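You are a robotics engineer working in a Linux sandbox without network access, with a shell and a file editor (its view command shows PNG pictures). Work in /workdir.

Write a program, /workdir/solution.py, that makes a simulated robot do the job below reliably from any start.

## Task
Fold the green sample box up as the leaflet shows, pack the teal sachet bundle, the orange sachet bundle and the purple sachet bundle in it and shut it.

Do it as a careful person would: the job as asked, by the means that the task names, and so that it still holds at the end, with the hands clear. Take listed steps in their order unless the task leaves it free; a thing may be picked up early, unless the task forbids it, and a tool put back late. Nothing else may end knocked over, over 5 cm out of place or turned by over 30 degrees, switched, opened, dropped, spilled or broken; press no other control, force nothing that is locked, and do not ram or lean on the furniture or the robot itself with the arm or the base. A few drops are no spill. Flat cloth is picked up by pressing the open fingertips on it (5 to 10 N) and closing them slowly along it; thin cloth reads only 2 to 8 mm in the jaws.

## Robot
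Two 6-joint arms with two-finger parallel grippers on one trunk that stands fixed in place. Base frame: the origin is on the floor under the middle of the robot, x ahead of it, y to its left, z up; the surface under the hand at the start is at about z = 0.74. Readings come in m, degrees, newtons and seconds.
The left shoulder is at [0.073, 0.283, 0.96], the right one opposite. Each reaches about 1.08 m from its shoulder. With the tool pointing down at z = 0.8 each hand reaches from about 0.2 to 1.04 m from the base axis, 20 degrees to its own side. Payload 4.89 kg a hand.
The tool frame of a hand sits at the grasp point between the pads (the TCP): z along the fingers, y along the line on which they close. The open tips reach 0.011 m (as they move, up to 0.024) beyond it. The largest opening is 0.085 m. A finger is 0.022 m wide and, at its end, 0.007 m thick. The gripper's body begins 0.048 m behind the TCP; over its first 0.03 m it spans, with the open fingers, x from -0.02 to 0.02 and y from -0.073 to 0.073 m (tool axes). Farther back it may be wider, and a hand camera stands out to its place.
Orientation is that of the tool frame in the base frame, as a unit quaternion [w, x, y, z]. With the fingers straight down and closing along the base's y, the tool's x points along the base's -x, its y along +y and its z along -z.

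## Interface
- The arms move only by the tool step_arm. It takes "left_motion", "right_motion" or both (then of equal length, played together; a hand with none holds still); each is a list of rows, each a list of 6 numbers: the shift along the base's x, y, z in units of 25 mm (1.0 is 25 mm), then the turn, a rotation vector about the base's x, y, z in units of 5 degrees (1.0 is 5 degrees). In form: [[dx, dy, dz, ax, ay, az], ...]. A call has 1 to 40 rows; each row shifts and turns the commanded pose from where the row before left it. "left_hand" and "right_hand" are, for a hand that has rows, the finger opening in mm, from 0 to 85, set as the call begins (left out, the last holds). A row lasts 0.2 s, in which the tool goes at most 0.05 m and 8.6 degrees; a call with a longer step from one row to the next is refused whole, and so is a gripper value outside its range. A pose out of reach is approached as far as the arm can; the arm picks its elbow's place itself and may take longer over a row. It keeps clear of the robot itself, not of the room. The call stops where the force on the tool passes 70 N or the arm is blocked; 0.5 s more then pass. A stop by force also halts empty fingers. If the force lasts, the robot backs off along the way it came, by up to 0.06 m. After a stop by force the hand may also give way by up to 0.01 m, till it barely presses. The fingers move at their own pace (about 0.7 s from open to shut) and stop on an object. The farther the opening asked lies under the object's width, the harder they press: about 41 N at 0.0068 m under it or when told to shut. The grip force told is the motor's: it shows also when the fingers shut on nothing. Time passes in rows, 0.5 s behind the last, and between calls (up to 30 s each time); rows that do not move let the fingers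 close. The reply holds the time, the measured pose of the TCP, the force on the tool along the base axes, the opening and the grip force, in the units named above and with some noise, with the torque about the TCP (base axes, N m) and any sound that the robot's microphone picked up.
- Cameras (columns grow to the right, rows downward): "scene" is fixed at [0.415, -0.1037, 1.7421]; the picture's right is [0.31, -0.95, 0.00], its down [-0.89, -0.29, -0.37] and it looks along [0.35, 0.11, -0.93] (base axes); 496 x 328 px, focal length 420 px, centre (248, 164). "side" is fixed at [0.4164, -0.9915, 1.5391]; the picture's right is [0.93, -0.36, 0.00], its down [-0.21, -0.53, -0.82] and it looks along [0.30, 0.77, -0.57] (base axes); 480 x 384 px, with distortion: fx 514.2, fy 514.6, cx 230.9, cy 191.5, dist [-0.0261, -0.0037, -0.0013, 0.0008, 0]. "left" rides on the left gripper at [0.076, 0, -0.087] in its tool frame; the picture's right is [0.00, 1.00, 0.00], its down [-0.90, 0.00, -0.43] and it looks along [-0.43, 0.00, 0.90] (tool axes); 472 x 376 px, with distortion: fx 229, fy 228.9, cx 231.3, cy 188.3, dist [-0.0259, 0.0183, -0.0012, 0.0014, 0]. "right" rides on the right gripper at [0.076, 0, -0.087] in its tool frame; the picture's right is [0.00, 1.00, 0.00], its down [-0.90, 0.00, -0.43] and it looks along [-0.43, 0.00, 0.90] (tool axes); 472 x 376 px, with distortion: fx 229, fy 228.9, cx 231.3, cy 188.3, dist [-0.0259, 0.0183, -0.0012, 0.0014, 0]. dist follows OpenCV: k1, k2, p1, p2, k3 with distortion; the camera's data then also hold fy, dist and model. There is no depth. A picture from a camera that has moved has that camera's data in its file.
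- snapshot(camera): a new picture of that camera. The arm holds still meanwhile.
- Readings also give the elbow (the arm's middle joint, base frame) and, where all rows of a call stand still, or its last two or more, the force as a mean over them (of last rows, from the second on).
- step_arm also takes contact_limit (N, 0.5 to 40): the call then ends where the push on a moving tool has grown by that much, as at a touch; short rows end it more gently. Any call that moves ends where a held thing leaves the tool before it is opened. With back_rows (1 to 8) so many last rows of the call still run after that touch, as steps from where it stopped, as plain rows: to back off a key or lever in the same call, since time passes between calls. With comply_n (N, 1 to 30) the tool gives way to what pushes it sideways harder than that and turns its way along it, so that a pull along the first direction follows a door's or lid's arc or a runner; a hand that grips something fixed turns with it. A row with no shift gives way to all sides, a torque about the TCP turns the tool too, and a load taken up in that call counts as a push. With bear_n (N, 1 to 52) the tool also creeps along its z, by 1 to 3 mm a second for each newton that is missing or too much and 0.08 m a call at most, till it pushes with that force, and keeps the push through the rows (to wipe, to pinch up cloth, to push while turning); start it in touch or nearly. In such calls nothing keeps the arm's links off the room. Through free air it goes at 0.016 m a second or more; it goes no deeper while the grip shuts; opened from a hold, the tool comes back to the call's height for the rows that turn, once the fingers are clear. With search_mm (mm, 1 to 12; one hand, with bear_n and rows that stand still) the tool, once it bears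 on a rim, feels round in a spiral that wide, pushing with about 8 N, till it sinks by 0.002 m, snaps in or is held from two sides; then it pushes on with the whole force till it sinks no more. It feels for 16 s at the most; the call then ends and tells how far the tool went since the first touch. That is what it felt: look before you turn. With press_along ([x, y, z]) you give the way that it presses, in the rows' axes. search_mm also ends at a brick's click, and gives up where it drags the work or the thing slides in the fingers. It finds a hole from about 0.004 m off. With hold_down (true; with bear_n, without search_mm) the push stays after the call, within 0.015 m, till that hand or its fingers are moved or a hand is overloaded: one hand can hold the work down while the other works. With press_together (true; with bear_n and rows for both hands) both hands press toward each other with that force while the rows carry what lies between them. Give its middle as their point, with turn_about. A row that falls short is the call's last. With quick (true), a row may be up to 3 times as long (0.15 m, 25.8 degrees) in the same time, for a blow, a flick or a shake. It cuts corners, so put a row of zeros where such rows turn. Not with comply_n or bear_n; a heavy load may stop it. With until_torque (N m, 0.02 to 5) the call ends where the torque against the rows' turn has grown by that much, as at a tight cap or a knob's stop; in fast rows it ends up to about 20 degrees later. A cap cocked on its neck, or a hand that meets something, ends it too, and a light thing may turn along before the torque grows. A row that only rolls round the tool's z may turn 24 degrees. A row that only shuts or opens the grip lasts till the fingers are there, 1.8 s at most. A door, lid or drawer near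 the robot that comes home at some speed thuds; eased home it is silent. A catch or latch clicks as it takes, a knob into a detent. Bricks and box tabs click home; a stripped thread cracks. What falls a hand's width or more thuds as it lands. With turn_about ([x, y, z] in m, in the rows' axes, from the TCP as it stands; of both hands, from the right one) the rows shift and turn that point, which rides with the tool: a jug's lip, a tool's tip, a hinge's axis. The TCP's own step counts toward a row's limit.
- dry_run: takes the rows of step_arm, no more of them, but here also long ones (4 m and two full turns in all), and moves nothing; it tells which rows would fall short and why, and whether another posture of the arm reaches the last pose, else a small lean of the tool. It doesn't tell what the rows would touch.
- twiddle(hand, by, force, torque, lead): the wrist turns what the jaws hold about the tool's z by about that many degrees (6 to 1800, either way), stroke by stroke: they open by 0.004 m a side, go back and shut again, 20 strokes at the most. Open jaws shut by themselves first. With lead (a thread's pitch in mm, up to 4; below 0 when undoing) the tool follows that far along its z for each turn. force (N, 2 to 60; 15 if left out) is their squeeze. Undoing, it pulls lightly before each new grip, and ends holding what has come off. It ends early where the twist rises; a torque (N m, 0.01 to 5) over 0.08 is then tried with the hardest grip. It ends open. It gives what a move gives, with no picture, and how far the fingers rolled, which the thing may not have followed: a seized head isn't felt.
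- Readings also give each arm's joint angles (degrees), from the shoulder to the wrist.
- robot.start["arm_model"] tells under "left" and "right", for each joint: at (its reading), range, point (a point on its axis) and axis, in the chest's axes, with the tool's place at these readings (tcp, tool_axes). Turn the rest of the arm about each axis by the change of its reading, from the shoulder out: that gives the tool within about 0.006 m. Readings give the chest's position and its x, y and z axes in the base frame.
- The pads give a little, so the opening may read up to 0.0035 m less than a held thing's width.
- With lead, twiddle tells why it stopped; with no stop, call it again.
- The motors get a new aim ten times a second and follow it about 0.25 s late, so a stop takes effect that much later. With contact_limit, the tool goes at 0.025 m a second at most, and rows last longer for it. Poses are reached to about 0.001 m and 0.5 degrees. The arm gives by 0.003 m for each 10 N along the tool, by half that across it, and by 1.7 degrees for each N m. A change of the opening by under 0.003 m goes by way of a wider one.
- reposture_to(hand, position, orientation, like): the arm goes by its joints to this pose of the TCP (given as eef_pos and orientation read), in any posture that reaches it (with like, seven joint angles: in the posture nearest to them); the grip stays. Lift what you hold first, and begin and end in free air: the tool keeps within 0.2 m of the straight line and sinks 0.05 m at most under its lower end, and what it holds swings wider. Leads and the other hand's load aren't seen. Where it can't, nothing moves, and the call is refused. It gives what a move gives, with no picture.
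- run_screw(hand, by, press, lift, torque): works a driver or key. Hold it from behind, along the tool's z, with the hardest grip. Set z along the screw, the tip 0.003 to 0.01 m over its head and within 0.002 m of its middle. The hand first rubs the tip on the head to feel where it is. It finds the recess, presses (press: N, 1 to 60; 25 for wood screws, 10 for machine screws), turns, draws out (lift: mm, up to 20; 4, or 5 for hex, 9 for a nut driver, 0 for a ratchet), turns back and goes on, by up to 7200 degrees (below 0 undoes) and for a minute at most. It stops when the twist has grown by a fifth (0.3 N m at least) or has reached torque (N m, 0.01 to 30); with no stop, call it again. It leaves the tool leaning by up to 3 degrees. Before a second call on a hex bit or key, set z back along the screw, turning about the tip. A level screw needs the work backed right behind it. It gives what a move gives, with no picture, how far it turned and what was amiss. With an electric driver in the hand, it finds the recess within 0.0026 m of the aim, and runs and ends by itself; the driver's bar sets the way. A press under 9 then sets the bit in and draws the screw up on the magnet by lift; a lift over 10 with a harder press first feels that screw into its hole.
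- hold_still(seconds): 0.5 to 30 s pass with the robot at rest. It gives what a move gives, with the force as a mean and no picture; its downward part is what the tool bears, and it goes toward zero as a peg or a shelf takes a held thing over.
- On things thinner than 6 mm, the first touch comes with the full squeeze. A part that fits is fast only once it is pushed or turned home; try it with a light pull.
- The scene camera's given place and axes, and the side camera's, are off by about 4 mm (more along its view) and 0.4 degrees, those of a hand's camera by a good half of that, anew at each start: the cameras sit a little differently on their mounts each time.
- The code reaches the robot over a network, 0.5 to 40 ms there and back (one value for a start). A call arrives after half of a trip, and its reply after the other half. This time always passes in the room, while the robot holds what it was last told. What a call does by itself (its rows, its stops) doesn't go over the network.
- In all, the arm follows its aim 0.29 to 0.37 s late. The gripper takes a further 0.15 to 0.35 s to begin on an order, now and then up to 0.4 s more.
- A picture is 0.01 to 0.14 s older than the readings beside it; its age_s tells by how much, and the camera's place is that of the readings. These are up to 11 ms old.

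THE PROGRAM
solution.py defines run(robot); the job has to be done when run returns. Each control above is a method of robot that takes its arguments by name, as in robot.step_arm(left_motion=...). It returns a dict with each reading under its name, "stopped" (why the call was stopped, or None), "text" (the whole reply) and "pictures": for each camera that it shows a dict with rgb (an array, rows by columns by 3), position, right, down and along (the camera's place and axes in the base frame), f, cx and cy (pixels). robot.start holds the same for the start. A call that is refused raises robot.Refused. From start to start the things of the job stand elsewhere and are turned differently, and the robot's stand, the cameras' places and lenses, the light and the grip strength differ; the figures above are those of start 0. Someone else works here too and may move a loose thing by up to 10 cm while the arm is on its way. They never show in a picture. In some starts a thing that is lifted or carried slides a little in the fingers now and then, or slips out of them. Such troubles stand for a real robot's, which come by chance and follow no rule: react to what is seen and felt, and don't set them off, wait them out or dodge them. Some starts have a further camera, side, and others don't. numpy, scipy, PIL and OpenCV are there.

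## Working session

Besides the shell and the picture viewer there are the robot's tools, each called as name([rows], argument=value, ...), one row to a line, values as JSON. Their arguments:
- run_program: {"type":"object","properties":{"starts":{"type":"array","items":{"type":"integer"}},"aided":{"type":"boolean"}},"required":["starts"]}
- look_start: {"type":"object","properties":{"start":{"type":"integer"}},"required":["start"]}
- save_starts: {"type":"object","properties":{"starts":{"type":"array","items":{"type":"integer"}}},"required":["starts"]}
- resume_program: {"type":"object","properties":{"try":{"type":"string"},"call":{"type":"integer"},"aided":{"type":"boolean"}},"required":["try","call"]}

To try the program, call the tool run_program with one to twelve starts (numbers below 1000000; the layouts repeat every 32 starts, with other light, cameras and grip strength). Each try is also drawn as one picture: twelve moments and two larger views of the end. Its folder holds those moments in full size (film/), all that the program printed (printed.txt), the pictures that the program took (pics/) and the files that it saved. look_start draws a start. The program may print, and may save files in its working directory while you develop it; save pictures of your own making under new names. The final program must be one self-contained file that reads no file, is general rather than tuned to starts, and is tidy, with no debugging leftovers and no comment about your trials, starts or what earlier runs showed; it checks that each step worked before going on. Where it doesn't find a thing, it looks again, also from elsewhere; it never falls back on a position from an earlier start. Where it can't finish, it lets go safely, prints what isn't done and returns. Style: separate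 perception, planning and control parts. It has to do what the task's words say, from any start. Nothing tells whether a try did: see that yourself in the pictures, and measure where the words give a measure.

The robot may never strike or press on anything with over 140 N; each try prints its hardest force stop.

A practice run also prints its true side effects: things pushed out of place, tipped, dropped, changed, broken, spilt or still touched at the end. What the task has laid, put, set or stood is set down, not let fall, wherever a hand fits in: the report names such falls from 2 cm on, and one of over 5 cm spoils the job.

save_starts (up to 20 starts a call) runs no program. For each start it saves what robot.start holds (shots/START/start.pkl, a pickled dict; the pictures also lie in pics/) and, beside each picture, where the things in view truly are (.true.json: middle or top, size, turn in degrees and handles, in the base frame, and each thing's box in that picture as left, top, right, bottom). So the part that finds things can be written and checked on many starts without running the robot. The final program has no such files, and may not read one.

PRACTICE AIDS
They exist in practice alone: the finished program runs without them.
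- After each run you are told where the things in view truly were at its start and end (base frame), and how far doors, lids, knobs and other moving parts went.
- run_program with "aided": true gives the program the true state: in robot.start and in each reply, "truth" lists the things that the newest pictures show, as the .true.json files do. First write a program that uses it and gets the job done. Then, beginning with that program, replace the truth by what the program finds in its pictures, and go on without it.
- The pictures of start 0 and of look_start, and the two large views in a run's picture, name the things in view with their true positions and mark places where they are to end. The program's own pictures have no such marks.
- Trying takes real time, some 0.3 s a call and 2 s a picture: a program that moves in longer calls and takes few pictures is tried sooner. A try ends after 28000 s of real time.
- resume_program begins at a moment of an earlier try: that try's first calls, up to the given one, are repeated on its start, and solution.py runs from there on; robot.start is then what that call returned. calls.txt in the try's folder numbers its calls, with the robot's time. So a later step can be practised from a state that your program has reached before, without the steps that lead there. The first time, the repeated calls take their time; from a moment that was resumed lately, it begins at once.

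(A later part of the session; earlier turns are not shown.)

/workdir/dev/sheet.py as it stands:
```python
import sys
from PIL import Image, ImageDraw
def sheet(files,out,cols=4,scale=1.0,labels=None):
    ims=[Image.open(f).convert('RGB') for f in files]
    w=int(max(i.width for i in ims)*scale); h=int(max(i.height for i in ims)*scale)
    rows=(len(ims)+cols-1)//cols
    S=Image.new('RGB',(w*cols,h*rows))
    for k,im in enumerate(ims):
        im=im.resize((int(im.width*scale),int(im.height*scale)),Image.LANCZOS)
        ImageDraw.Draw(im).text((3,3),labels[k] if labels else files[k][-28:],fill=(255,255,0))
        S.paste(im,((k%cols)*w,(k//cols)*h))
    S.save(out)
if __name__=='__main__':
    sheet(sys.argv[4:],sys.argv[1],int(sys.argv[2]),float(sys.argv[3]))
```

View /workdir/dev/a.png

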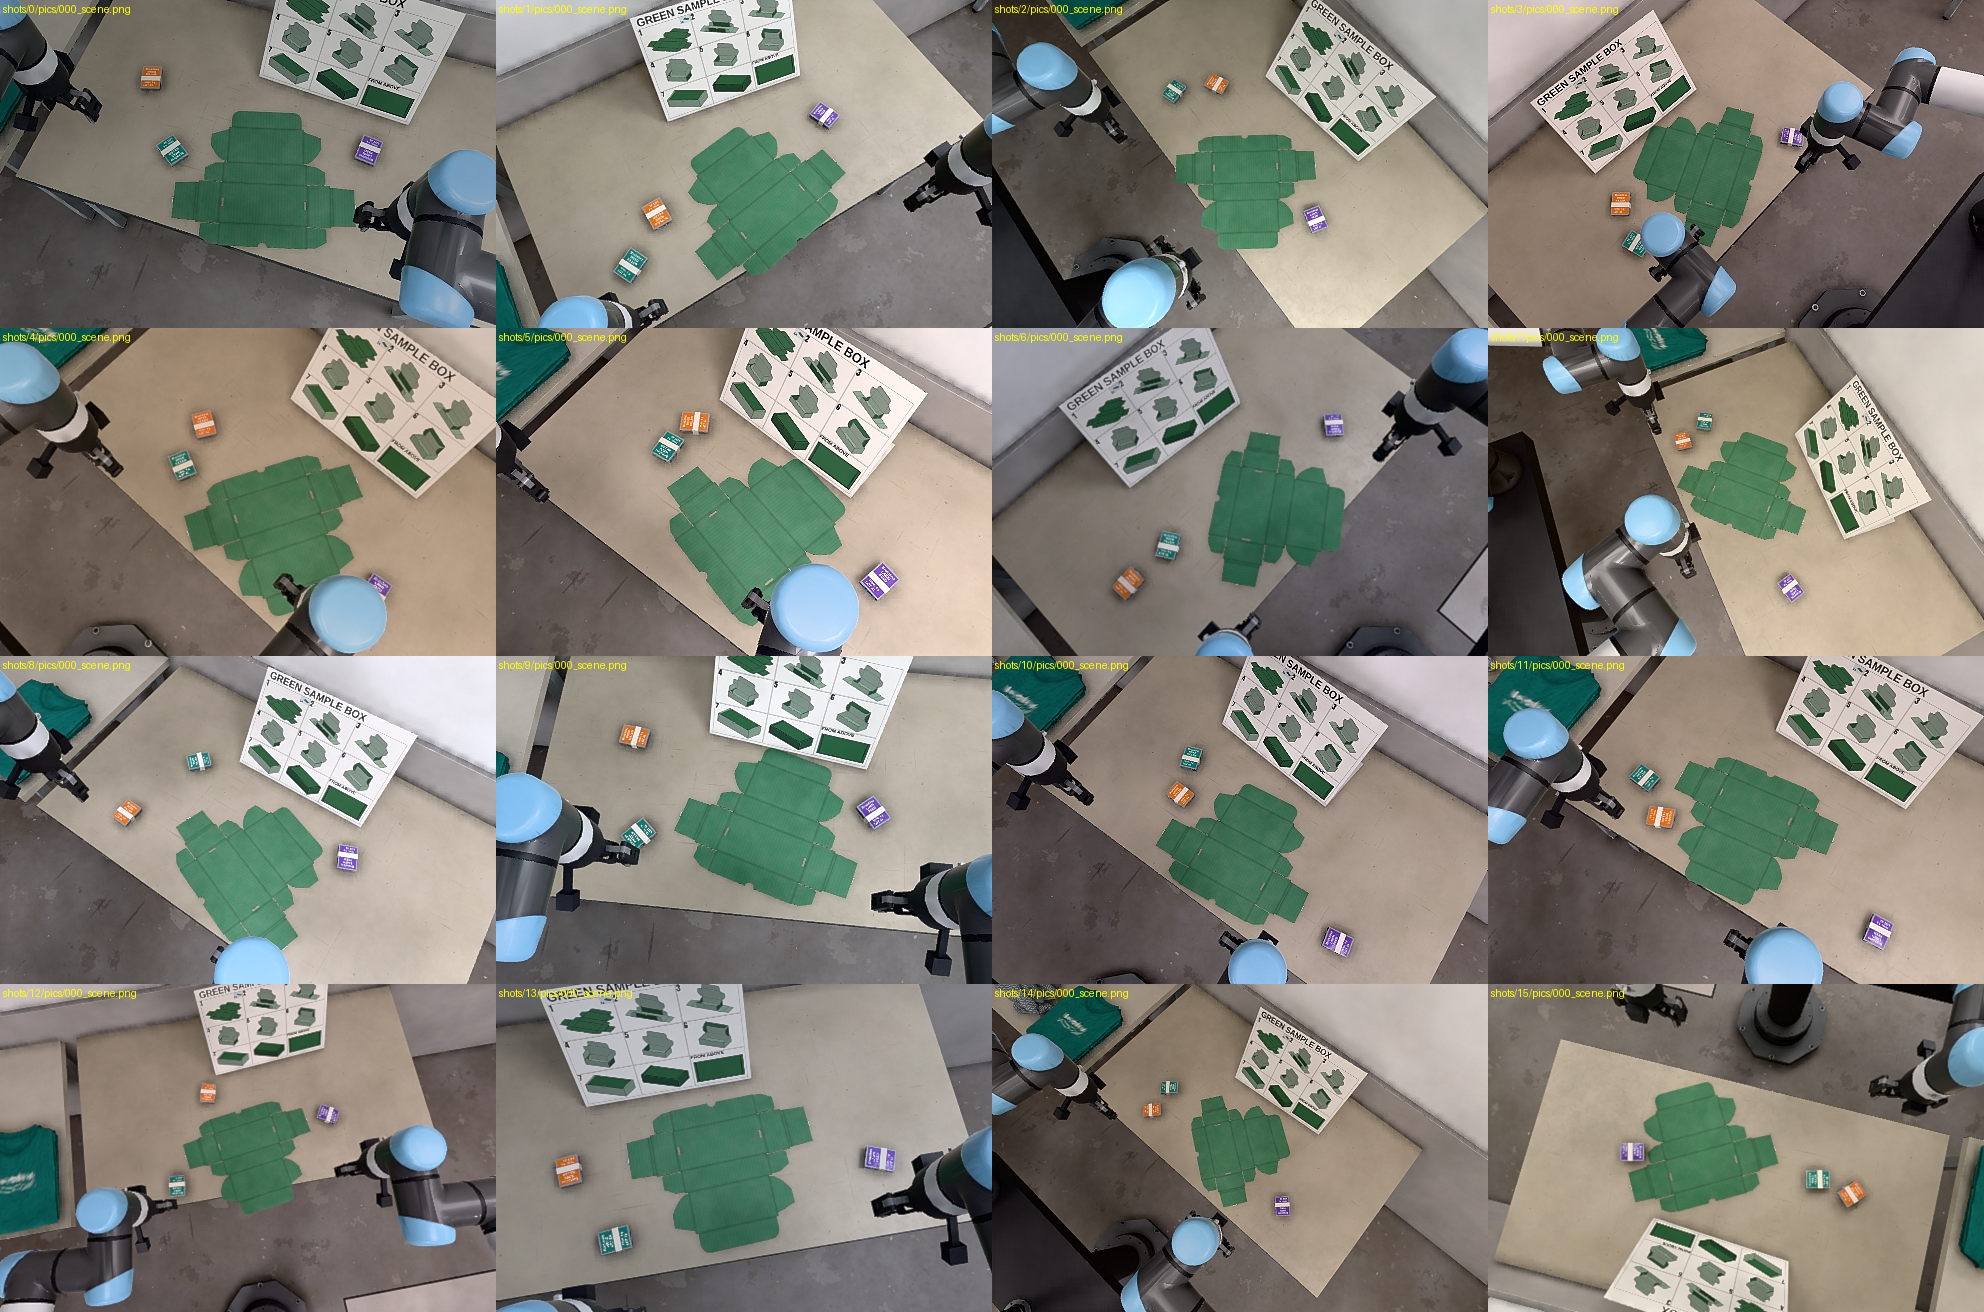

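View /workdir/dev/b.png

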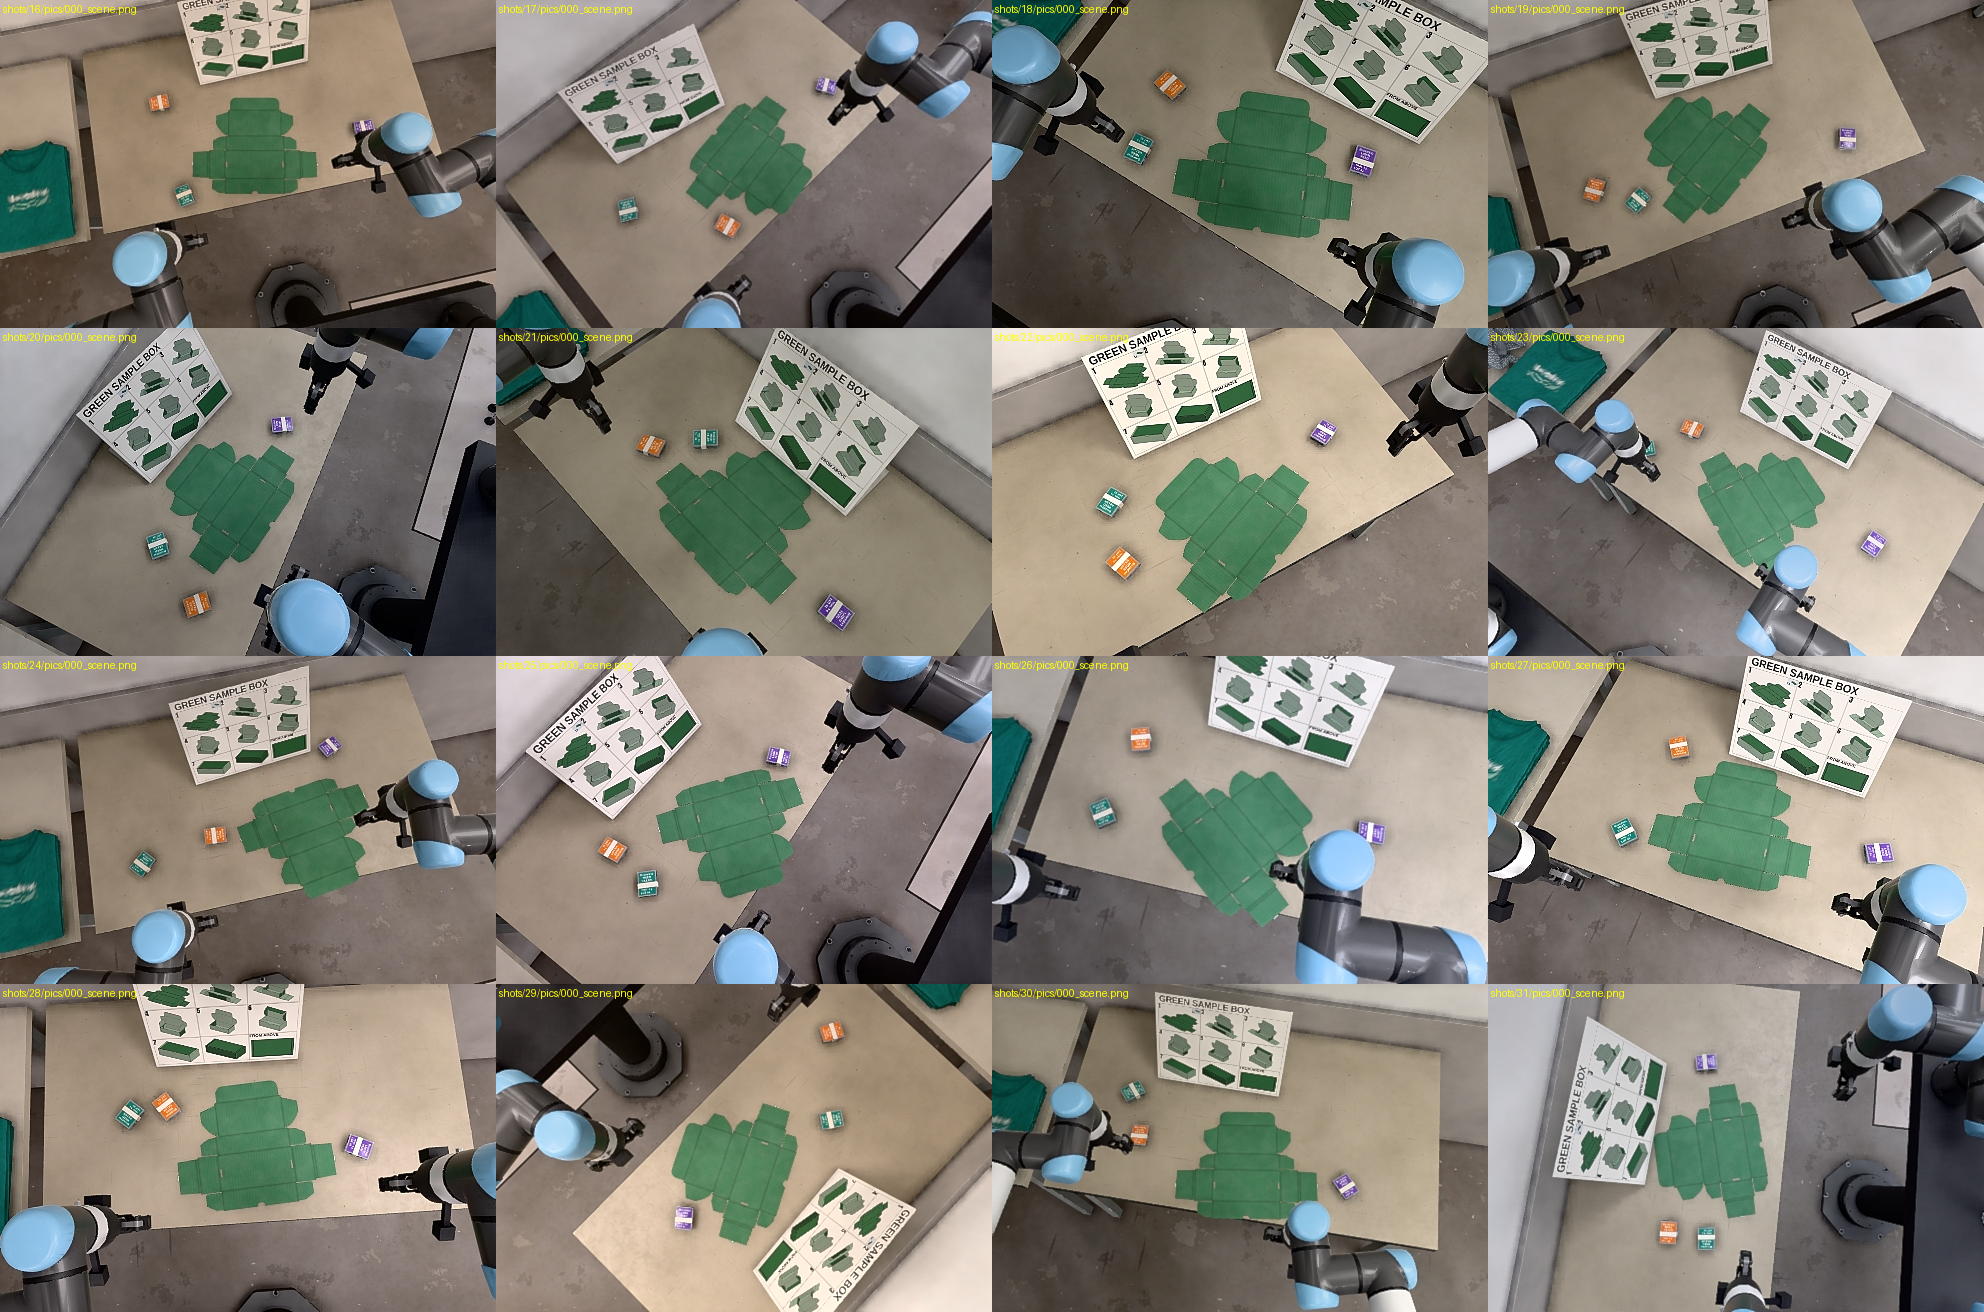

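```bash
cd /workdir; cat > lib0.py <<'E'
import numpy as np, pickle, time
from scipy.spatial.transform import Rotation as Rot
def quat2R(q): return Rot.from_quat([q[1],q[2],q[3],q[0]]).as_matrix()
def R2quat(R):
    q=Rot.from_matrix(R).as_quat(); return [q[3],q[0],q[1],q[2]]
def rot(axis,deg):
    a=np.array(axis,float); return Rot.from_rotvec(a/np.linalg.norm(a)*np.radians(deg)).as_matrix()
DOWN=np.diag([-1.,1,-1])
def frame(z,y):
    z=np.array(z,float); z/=np.linalg.norm(z); y=np.array(y,float); y=y-z*(y@z); y/=np.linalg.norm(y)
    return np.c_[np.cross(y,z),y,z]
class Arms:
    def __init__(s,robot):
        s.r=robot; s.last=robot.start; s.cmd={}
        s.sync()
    def pose(s,h): return np.array(s.last[h+'_eef_pos']),quat2R(s.last[h+'_orientation'])
    def sync(s):
        for h in('left','right'): s.cmd[h]=s.pose(h)
    def rows(s,h,ways,n):
        p,R=s.cmd[h]; out=[]
        for (p1,R1),k in zip(ways,n):
            d=(np.array(p1)-p)/k/0.025; w=np.degrees(Rot.from_matrix(R1@R.T).as_rotvec())/k/5
            out+=[list(d)+list(w)]*k; p,R=np.array(p1),R1
        return out
    def go(s,left=None,right=None,v=0.04,w=8,lh=None,rh=None,**kw):
        W={h:(x if isinstance(x,list) else [x]) for h,x in(('left',left),('right',right)) if x is not None}
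        m=len(next(iter(W.values()))); n=[1]*m
        for h,ws in W.items():
            p,R=s.cmd[h]
            for i,(p1,R1) in enumerate(ws):
                n[i]=max(n[i],int(np.ceil(np.linalg.norm(np.array(p1)-p)/v)),int(np.ceil(np.degrees(Rot.from_matrix(R1@R.T).magnitude())/w))); p,R=np.array(p1),R1
        rows={h:s.rows(h,ws,n) for h,ws in W.items()}
        N=sum(n)
        for i in range(0,N,40):
            a={h+'_motion':[[float(x) for x in q] for q in r[i:i+40]] for h,r in rows.items()}
            if lh is not None: a['left_hand']=lh
            if rh is not None: a['right_hand']=rh
            s.last=s.r.step_arm(**a,**kw)
            if s.last['stopped']:
                print('stopped',s.last['stopped']); s.sync(); return s.last
        for h,ws in W.items(): s.cmd[h]=(np.array(ws[-1][0],float),ws[-1][1])
        return s.last
E
cat > solution.py <<'E'
from lib0 import *
def campose(cam,target,roll_y):
    # tool pose that puts the hand camera at cam looking at target
    a=np.array(target,float)-cam; a/=np.linalg.norm(a)
    y=np.array(roll_y,float); y-=a*(a@y); y/=np.linalg.norm(y)
    d=np.cross(a,y)
    C=np.c_[y,d,a]; Ct=np.c_[[0,1,0],[-0.903,0,-0.43],[-0.43,0,0.903]]
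    R=Rot.from_matrix(C@Ct.T).as_matrix()
    return np.array(cam)-R@np.array([0.076,0,-0.087]),R
def run(robot):
    A=Arms(robot)
    print(robot.start.keys())
    print([m for m in dir(robot) if not m.startswith('_')])
    r=A.go(left=([0.6,0.45,1.05],DOWN),right=([0.6,-0.3,1.05],DOWN))
    print(r['text']); print(r.keys(), list(r['pictures']))
    # blank from above
    for cam,tg in (([0.72,-0.05,1.06],[0.75,-0.05,0.74]),([0.68,-0.17,0.93],[0.72,-0.17,0.74]),([0.82,-0.08,0.95],[0.86,-0.08,0.74])):
        r=A.go(right=campose(np.array(cam),tg,[0,1,0])); 
        print(r['right_eef_pos'],A.cmd['right'][0], list(r['pictures']))
        s=robot.snapshot(camera='right')
    print(s['text'],s.keys())
    r=A.go(right=([0.7,-0.2,1.1],DOWN))
    for cam,tg in (([0.87,-0.12,1.07],[1.15,-0.14,0.87]),([0.93,-0.06,1.03],[1.15,-0.06,0.88]),([0.93,-0.2,1.03],[1.15,-0.2,0.88])):
        r=A.go(right=campose(np.array(cam),tg,[0,1,0])); 
        print(r['right_eef_pos'],A.cmd['right'][0])
        s=robot.snapshot(camera='right')
    r=A.go(right=([0.65,-0.1,1.0],DOWN))
    r=A.go(left=campose(np.array([0.65,0.13,1.03]),[0.65,-0.1,1.05],[1,0,0]))
    robot.snapshot(camera='left')
    A.go(right=([0.65,-0.1,1.0],DOWN@rot([0,0,1],90)))
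    robot.snapshot(camera='left')
    A.go(right=([0.65,-0.1,1.0],DOWN@rot([0,0,1],90)),rh=0)
    r=A.go(right=([0.65,-0.1,1.0],DOWN@rot([0,0,1],90)),rh=0)
    robot.snapshot(camera='left')
    print(r['text'])
E
```

```text
(no output)
```

run_program(starts=[0], aided=true)

```text
start 0: the program crashed; ended at 0 s after 0 calls; force stops 0; side effects: none; picture: runs/003_start0/film.png
truly, at the start (base frame, m): green sample box middle [0.701, -0.052, 0.741], turned -75.0 degrees; teal sachet bundle middle [0.761, 0.212, 0.751], turned -124.0 degrees; green sample box inside top [0.704, -0.051, 0.743], turned -75.0 degrees; orange sachet bundle middle [0.944, 0.346, 0.751], turned 16.0 degrees; purple sachet bundle middle [0.915, -0.265, 0.751], turned 174.0 degrees; green sample box right front ear middle [0.659, -0.195, 0.741], turned to -0.0 degrees (shut 90.0, open 0.0); green sample box right inner wall middle [0.752, -0.242, 0.741], turned to 0.0 degrees (shut 90.0, open 0.0); green sample box right wall top middle [0.744, -0.213, 0.741], turned to 0.0 degrees (shut 90.0, open 0.0); green sample box right outer wall middle [0.736, -0.183, 0.741], turned to -0.0 degrees (shut 90.0, open 0.0); green sample box right back ear middle [0.809, -0.154, 0.741], turned to 0.0 degrees (shut 90.0, open 0.0); green sample box front wall middle [0.625, -0.072, 0.741], turned to 0.0 degrees (shut 90.0, open 0.0); green sample box left inner wall middle [0.649, 0.138, 0.741], turned to 0.0 degrees (shut 90.0, open 0.0); green sample box left wall top middle [0.657, 0.11, 0.741], turned to -0.0 degrees (shut 90.0, open 0.0); green sample box left back ear middle [0.742, 0.092, 0.741], turned to 0.0 degrees (shut 90.0, open 0.0); green sample box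 left outer wall middle [0.665, 0.08, 0.741], turned to -0.0 degrees (shut 90.0, open 0.0); green sample box left lid wing middle [0.822, 0.102, 0.741], turned to 0.0 degrees (shut 90.0, open 0.0)
truly, at the end (base frame, m): green sample box middle [0.701, -0.052, 0.741], turned -75.0 degrees; teal sachet bundle middle [0.761, 0.212, 0.751], turned -124.0 degrees; green sample box inside top [0.704, -0.051, 0.743], turned -75.0 degrees; orange sachet bundle middle [0.944, 0.346, 0.751], turned 16.0 degrees; purple sachet bundle middle [0.915, -0.265, 0.751], turned 174.0 degrees; green sample box right front ear middle [0.659, -0.195, 0.741], turned to -0.0 degrees (shut 90.0, open 0.0); green sample box right inner wall middle [0.752, -0.242, 0.741], turned to 0.0 degrees (shut 90.0, open 0.0); green sample box right wall top middle [0.744, -0.213, 0.741], turned to 0.0 degrees (shut 90.0, open 0.0); green sample box right outer wall middle [0.736, -0.183, 0.741], turned to -0.0 degrees (shut 90.0, open 0.0); green sample box right back ear middle [0.809, -0.154, 0.741], turned to 0.0 degrees (shut 90.0, open 0.0); green sample box front wall middle [0.625, -0.072, 0.741], turned to 0.0 degrees (shut 90.0, open 0.0); green sample box left inner wall middle [0.649, 0.138, 0.741], turned to 0.0 degrees (shut 90.0, open 0.0); green sample box left wall top middle [0.657, 0.11, 0.741], turned to -0.0 degrees (shut 90.0, open 0.0); green sample box left back ear middle [0.742, 0.092, 0.741], turned to 0.0 degrees (shut 90.0, open 0.0); green sample box left outer wall middle [0.665, 0.08, 0.741], turned to -0.0 degrees (shut 90.0, open 0.0); green sample box left lid wing middle [0.822, 0.102, 0.741], turned to 0.0 degrees (shut 90.0, open 0.0)
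truly, parts that move: green sample box right front ear turns from 90 (shut) to 0 (open) degrees: -0 at the start, -0 to -0 on the way, -0 at the end; green sample box right inner wall turns from 90 (shut) to 0 (open) degrees: 0 at the start, 0 to 0 on the way, 0 at the end; green sample box right wall top turns from 90 (shut) to 0 (open) degrees: 0 at the start, 0 to 0 on the way, 0 at the end; green sample box right outer wall turns from 90 (shut) to 0 (open) degrees: -0 at the start, -0 to -0 on the way, -0 at the end; green sample box right back ear turns from 90 (shut) to 0 (open) degrees: 0 at the start, 0 to 0 on the way, 0 at the end; green sample box front wall turns from 90 (shut) to 0 (open) degrees: 0 at the start, 0 to 0 on the way, 0 at the end; green sample box left inner wall turns from 90 (shut) to 0 (open) degrees: 0 at the start, 0 to 0 on the way, 0 at the end; green sample box left wall top turns from 90 (shut) to 0 (open) degrees: -0 at the start, -0 to -0 on the way, -0 at the end
Traceback (most recent call last):
  File "solution.py", line 1, in <module>
    from lib0 import *
ModuleNotFoundError: No module named 'lib0'
```

```bash
cd /workdir; sed -i '1i import sys,os; sys.path.insert(0,"/workdir"); print(os.getcwd())' solution.py
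```

```text
(no output)
```

run_program(starts=[0], aided=true)

```text
start 0: the program ran to its end; ended at 27 s after 22 calls; force stops 0; side effects: none; picture: runs/004_start0/film.png
truly, at the start (base frame, m): green sample box middle [0.701, -0.052, 0.741], turned -75.0 degrees; teal sachet bundle middle [0.761, 0.212, 0.751], turned -124.0 degrees; green sample box inside top [0.704, -0.051, 0.743], turned -75.0 degrees; orange sachet bundle middle [0.944, 0.346, 0.751], turned 16.0 degrees; purple sachet bundle middle [0.915, -0.265, 0.751], turned 174.0 degrees; green sample box right front ear middle [0.659, -0.195, 0.741], turned to -0.0 degrees (shut 90.0, open 0.0); green sample box right inner wall middle [0.752, -0.242, 0.741], turned to 0.0 degrees (shut 90.0, open 0.0); green sample box right wall top middle [0.744, -0.213, 0.741], turned to 0.0 degrees (shut 90.0, open 0.0); green sample box right outer wall middle [0.736, -0.183, 0.741], turned to -0.0 degrees (shut 90.0, open 0.0); green sample box right back ear middle [0.809, -0.154, 0.741], turned to 0.0 degrees (shut 90.0, open 0.0); green sample box front wall middle [0.625, -0.072, 0.741], turned to 0.0 degrees (shut 90.0, open 0.0); green sample box left inner wall middle [0.649, 0.138, 0.741], turned to 0.0 degrees (shut 90.0, open 0.0); green sample box left wall top middle [0.657, 0.11, 0.741], turned to -0.0 degrees (shut 90.0, open 0.0); green sample box left back ear middle [0.742, 0.092, 0.741], turned to 0.0 degrees (shut 90.0, open 0.0); green sample box left outer wall middle [0.665, 0.08, 0.741], turned to -0.0 degrees (shut 90.0, open 0.0); green sample box left lid wing middle [0.822, 0.102, 0.741], turned to 0.0 degrees (shut 90.0, open 0.0)
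truly, at the end (base frame, m): green sample box middle [0.701, -0.052, 0.741], turned -75.0 degrees; teal sachet bundle middle [0.761, 0.212, 0.751], turned -124.0 degrees; green sample box inside top [0.704, -0.051, 0.743], turned -75.0 degrees; orange sachet bundle middle [0.944, 0.346, 0.751], turned 16.0 degrees; purple sachet bundle middle [0.915, -0.265, 0.751], turned 174.0 degrees; green sample box front wall middle [0.625, -0.072, 0.741], turned to 0.0 degrees (shut 90.0, open 0.0); green sample box right front ear middle [0.659, -0.195, 0.741], turned to -0.0 degrees (shut 90.0, open 0.0); green sample box right outer wall middle [0.736, -0.183, 0.741], turned to -0.0 degrees (shut 90.0, open 0.0); green sample box right wall top middle [0.744, -0.213, 0.741], turned to 0.0 degrees (shut 90.0, open 0.0); green sample box left front ear middle [0.593, 0.051, 0.741], turned to -0.0 degrees (shut 90.0, open 0.0); green sample box right inner wall middle [0.752, -0.242, 0.741], turned to 0.0 degrees (shut 90.0, open 0.0); green sample box back wall middle [0.777, -0.031, 0.741], turned to -0.0 degrees (shut 90.0, open 0.0); green sample box right back ear middle [0.809, -0.154, 0.741], turned to 0.0 degrees (shut 90.0, open 0.0); green sample box left outer wall middle [0.665, 0.08, 0.741], turned to -0.0 degrees (shut 90.0, open 0.0); green sample box left wall top middle [0.657, 0.11, 0.741], turned to -0.0 degrees (shut 90.0, open 0.0); green sample box left back ear middle [0.742, 0.092, 0.741], turned to 0.0 degrees (shut 90.0, open 0.0)
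truly, parts that move: green sample box right front ear turns from 90 (shut) to 0 (open) degrees: -0 at the start, -0 to -0 on the way, -0 at the end; green sample box right inner wall turns from 90 (shut) to 0 (open) degrees: 0 at the start, 0 to 0 on the way, 0 at the end; green sample box right wall top turns from 90 (shut) to 0 (open) degrees: 0 at the start, 0 to 0 on the way, 0 at the end; green sample box right outer wall turns from 90 (shut) to 0 (open) degrees: -0 at the start, -0 to -0 on the way, -0 at the end; green sample box right back ear turns from 90 (shut) to 0 (open) degrees: 0 at the start, 0 to 0 on the way, 0 at the end; green sample box front wall turns from 90 (shut) to 0 (open) degrees: 0 at the start, 0 to 0 on the way, 0 at the end; green sample box left inner wall turns from 90 (shut) to 0 (open) degrees: 0 at the start, 0 to 0 on the way, 0 at the end; green sample box left wall top turns from 90 (shut) to 0 (open) degrees: -0 at the start, -0 to -0 on the way, -0 at the end
4, -0.2, 0.4]
left_moment: [-0.01, 0.0, -0.02]
left_opening: 0.085
left_grasp_force: 0.0
left_joint angles: [-17.7, 5.5, 0.0, 98.0, 103.6, 89.8, -17.7]
left_elbow: [0.0996, 0.4272, 1.3802]
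right_eef_pos: [0.5996, -0.3009, 1.0489]
right_orientation: [0.0, 0.0, 1.0, 0.0]
right_force: [0.7, 0.5, -0.4]
right_moment: [0.01, -0.01, 0.0]
right_opening: 0.085
right_grasp_force: 0.1
right_joint angles: [-1.6, 7.3, 0.0, 96.0, 103.4, 90.0, -1.6]
right_elbow: [0.1175, -0.416, 1.3826]
left joints allow a turn about the tool's z of: [150.0, -190.0]
right joints allow a turn about the tool's z of: [170.0, -170.0]
chest position: [0.0003, -0.0, 0.9602]
chest axes: [[1.0, 0.0001, -0.0002], [-0.0001, 1.0, 0.0], [0.0002, 0.0, 1.0]]
dict_keys(['stopped', 'text', 'time', 'left_eef_pos', 'left_orientation', 'left_force', 'left_moment', 'left_opening', 'left_grasp_force', 'left_joint angles', 'left_elbow', 'right_eef_pos', 'right_orientation', 'right_force', 'right_moment', 'right_opening', 'right_grasp_force', 'right_joint angles', 'right_elbow', "left joints allow a turn about the tool's z of", "right joints allow a turn about the tool's z of", 'chest position', 'chest axes', 'truth', 'pictures']) []
[0.7606, -0.0496, 0.9516] [ 0.76145862 -0.05        0.95217522] []
[0.7357, -0.1723, 0.8266] [ 0.73345692 -0.17        0.8275922 ] []
[0.8517, -0.095, 0.8442] [ 0.87147323 -0.08        0.84658092] []
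taken dict_keys(['stopped', 'text', 'taken', 'truth', 'pictures'])
[0.9598, -0.1353, 1.03] [ 0.97849634 -0.12645386  1.0308606 ]
[1.0062, -0.0847, 0.999] [ 1.03947969 -0.06        0.99313271]
[1.0052, -0.225, 0.9983] [ 1.03947969 -0.2         0.99313271]
time: 26.7
left_eef_pos: [0.6512, 0.0228, 1.0682]
left_orientation: [0.403, 0.58, 0.582, -0.403]
left_force: [-0.3, -0.8, -0.2]
left_mean force: [-0.03, -0.31, 0.09]
left_moment: [0.0, -0.01, 0.01]
left_opening: 0.085
left_grasp_force: 0.0
left_joint angles: [3.5, 23.9, 0.0, 98.9, 132.4, 20.8, -79.7]
left_elbow: [0.2333, 0.4002, 1.348]
right_eef_pos: [0.619, -0.1236, 1.0064]
right_orientation: [-0.001, 0.709, 0.705, -0.006]
right_force: [0.3, 0.6, -0.6]
right_mean force: [-0.05, 0.13, -0.09]
right_moment: [-0.02, 0.0, 0.02]
right_opening: 0.0001
right_grasp_force: 33.1
right_joint angles: [15.8, 19.9, 0.0, 86.4, 105.7, 90.3, 106.1]
right_elbow: [0.1987, -0.3724, 1.3619]
right joints allow a turn about the tool's z of: [70.0, -280.0]
chest position: [0.0001, -0.0, 0.9602]
chest axes: [[1.0, 0.0, 0.0], [0.0, 1.0, 0.0], [0.0, 0.0, 1.0]]
```

```bash
cd /workdir; ls runs/004_start0 runs/004_start0/pics; cat runs/004_start0/calls.txt | cut -c1-300; head -c 1500 runs/004_start0/printed.txt; python3 dev/sheet.py dev/a.png 3 1.4 runs/004_start0/pics/0{0[1-9],1*,2*}*.png 2>&1 | tail -1
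```

```text
runs/004_start0:
calls.txt
film
film.png
pics
printed.txt
solution.py

runs/004_start0/pics:
000_left.json
000_left.png
000_right.json
000_right.png
000_scene.json
000_scene.png
000_side.json
000_side.png
003_right.json
003_right.png
006_right.json
006_right.png
008_right.json
008_right.png
012_right.json
012_right.png
014_right.json
014_right.png
016_right.json
016_right.png
020_left.json
020_left.png
023_left.json
023_left.png
026_left.json
026_left.png
1 1.4 s step_arm
2 3.7 s step_arm
3 3.8 s snapshot
4 5.4 s step_arm
5 5.4 s snapshot
6 7.2 s step_arm
7 7.2 s snapshot
8 9.7 s step_arm
9 11.9 s step_arm
10 11.9 s snapshot
11 13.3 s step_arm
12 13.3 s snapshot
13 14.8 s step_arm
14 14.8 s snapshot
15 17.6 s step_arm
16 21.0 s step_arm
17 21.1 s snapshot
18 24.1 s step_arm
19 24.1 s snapshot
20 25.9 s step_arm
21 26.7 s step_arm
22 26.8 s snapshot
/workdir/runs/004_start0
dict_keys(['stopped', 'text', 'time', 'left_eef_pos', 'left_orientation', 'left_force', 'left_moment', 'left_opening', 'left_grasp_force', 'left_joint angles', 'left_elbow', 'right_eef_pos', 'right_orientation', 'right_force', 'right_moment', 'right_opening', 'right_grasp_force', 'right_joint angles', 'right_elbow', 'chest position', 'chest axes', 'truth', 'pictures', 'arm_model'])
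['Refused', 'start']
time: 1.4
left_eef_pos: [0.5992, 0.4507, 1.0495]
left_orientation: [0.002, 0.0, 1.0, -0.002]
left_force: [0.4, -0.2, 0.4]
left_moment: [-0.01, 0.0, -0.02]
left_opening: 0.085
left_grasp_force: 0.0
left_joint angles: [-17.7, 5.5, 0.0, 98.0, 103.6, 89.8, -17.7]
left_elbow: [0.0996, 0.4272, 1.3802]
right_eef_pos: [0.5996, -0.3009, 1.0489]
right_orientation: [0.0, 0.0, 1.0, 0.0]
right_force: [0.7, 0.5, -0.4]
right_moment: [0.01, -0.01, 0.0]
right_opening: 0.085
right_grasp_force: 0.1
right_joint angles: [-1.6, 7.3, 0.0, 96.0, 103.4, 90.0, -1.6]
right_elbow: [0.1175, -0.416, 1.3826]
left joints allow a turn about the tool's z of: [150.0, -190.0]
right joints allow a turn about the tool's z of: [170.0, -170.0]
chest position: [0.0003, -0.0, 0.9602]
chest axes: [[1.0, 0.0001, -0.0002], [-0.0001, 1.0, 0.0], [0.0002, 0.0, 1.0]]
dict_keys(['stopped', 'text', 'time', 'left_eef_pos', 'left_orientation', 'left_force', 'left_moment', 'left_opening', 'left_grasp_force', 'left_joint angles', 'left_elbow', 'right_eef_pos', 'right_orientation', 'right_force', 'right_mome
```

```bash
cd /workdir; P=runs/004_start0/pics; python3 dev/sheet.py dev/a.png 3 1.4 $P/003_right.png $P/006_right.png $P/008_right.png $P/012_right.png $P/014_right.png $P/016_right.png $P/020_left.png $P/023_left.png $P/026_left.png
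```

```text
(no output)
```

View /workdir/dev/a.png

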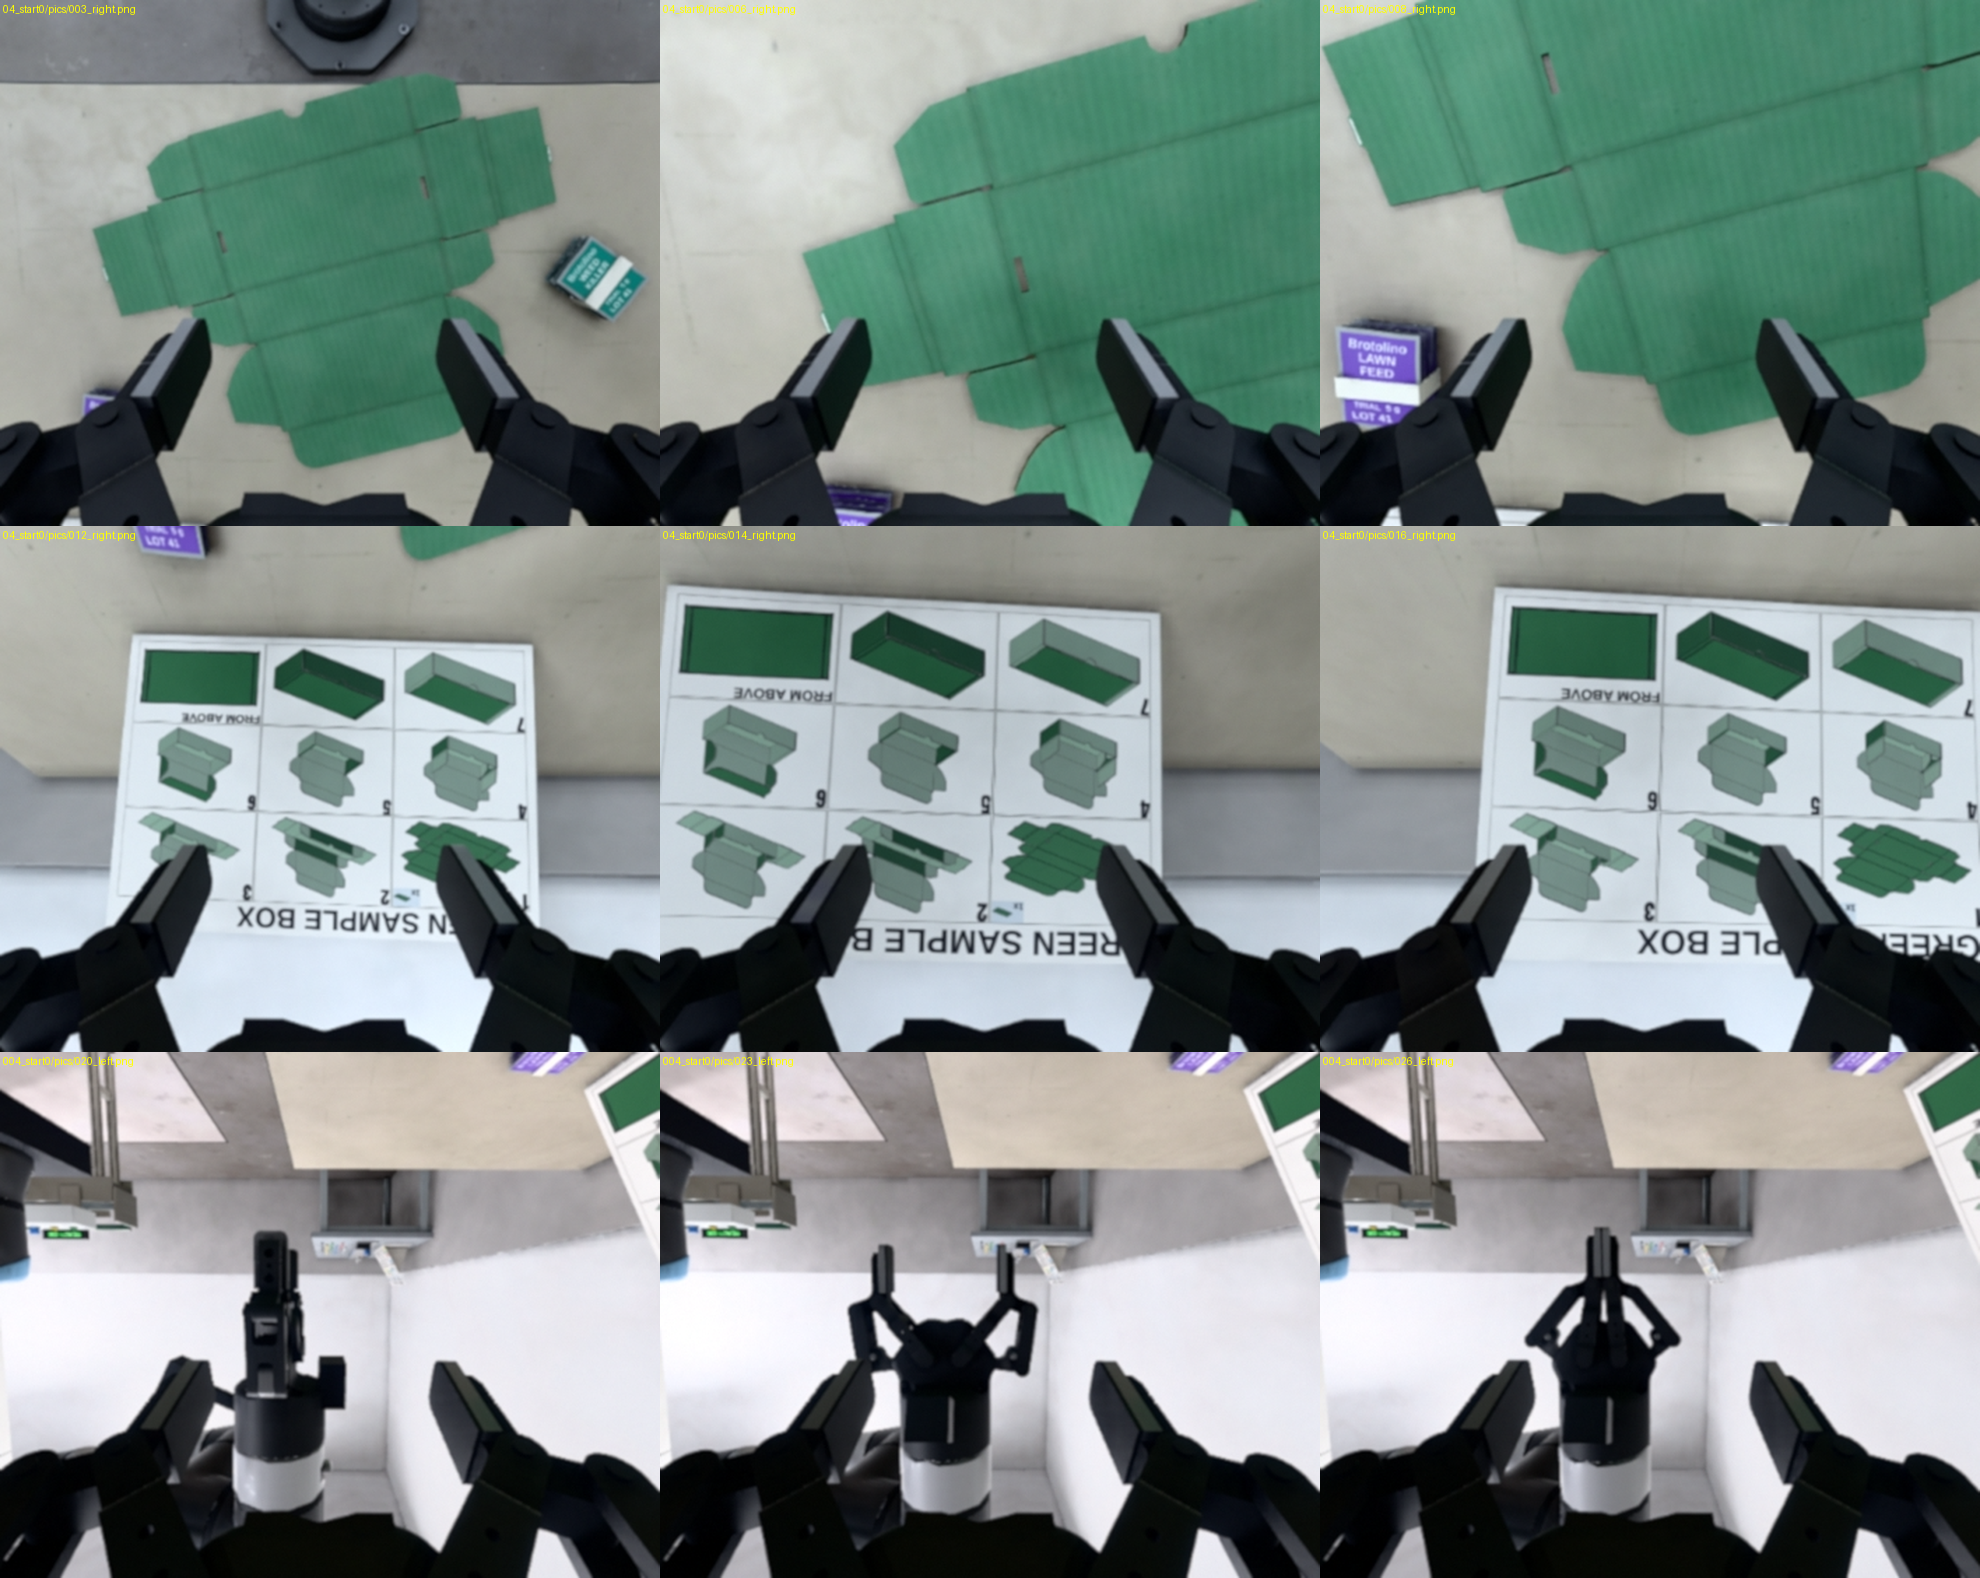

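```bash
cd /workdir; cat > dev/vis.py <<'E'
import numpy as np, json, cv2
from PIL import Image
def load(p):
    c=json.load(open(p.replace('.png','.json'))); c={k:(np.array(v) if isinstance(v,list) else v) for k,v in c.items()}
    c['rgb']=np.array(Image.open(p).convert('RGB')); return c
def project(c,P):
    d=np.asarray(P)-c['position']; z=d@c['along']; x=d@c['right']/z; y=d@c['down']/z
    if 'dist' in c:
        k1,k2,p1,p2,k3=c['dist']; r2=x*x+y*y; g=1+k1*r2+k2*r2*r2+k3*r2**3
        x,y=x*g+2*p1*x*y+p2*(r2+2*x*x),y*g+p1*(r2+2*y*y)+2*p2*x*y
    return np.stack([c['cx']+c['f']*x,c['cy']+c.get('fy',c['f'])*y],-1)
def rect(c,o,ex,ey,xr,yr,res):
    xs=np.arange(xr[0],xr[1],res); ys=np.arange(yr[1],yr[0],-res)
    X,Y=np.meshgrid(xs,ys); P=np.array(o)+X[...,None]*np.array(ex)+Y[...,None]*np.array(ey)
    uv=project(c,P).astype(np.float32)
    return cv2.remap(c['rgb'],uv[...,0],uv[...,1],cv2.INTER_CUBIC)
E
python3 - <<'E'
import sys; sys.path.insert(0,'dev')
from vis import *
P='runs/004_start0/pics/'
im=Image.open(P+'014_right.png').rotate(180).crop((100,60,472,340)); im.resize((im.width*4,im.height*4),Image.LANCZOS).save('dev/a.png')
a=np.radians(-75); ex=[np.cos(a),np.sin(a),0]; ey=[-np.sin(a),np.cos(a),0]
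res=0.0003
out=rect(load(P+'003_right.png'),[0.701,-0.052,0.743],ex,ey,(-0.24,0.24),(-0.12,0.28),res)
for x in np.arange(-0.24,0.24,0.02):
    u=int((x+0.24)/res); cv2.line(out,(u,0),(u,12),(255,0,0)); cv2.putText(out,f'{x*1000:.0f}',(u,24),0,0.4,(255,0,0))
for y in np.arange(-0.12,0.28,0.02):
    v=int((0.28-y)/res); cv2.line(out,(0,v),(12,v),(255,0,0)); cv2.putText(out,f'{y*1000:.0f}',(14,v),0,0.4,(255,0,0))
Image.fromarray(out).save('dev/b.png')
E
```

```text
(no output)
```

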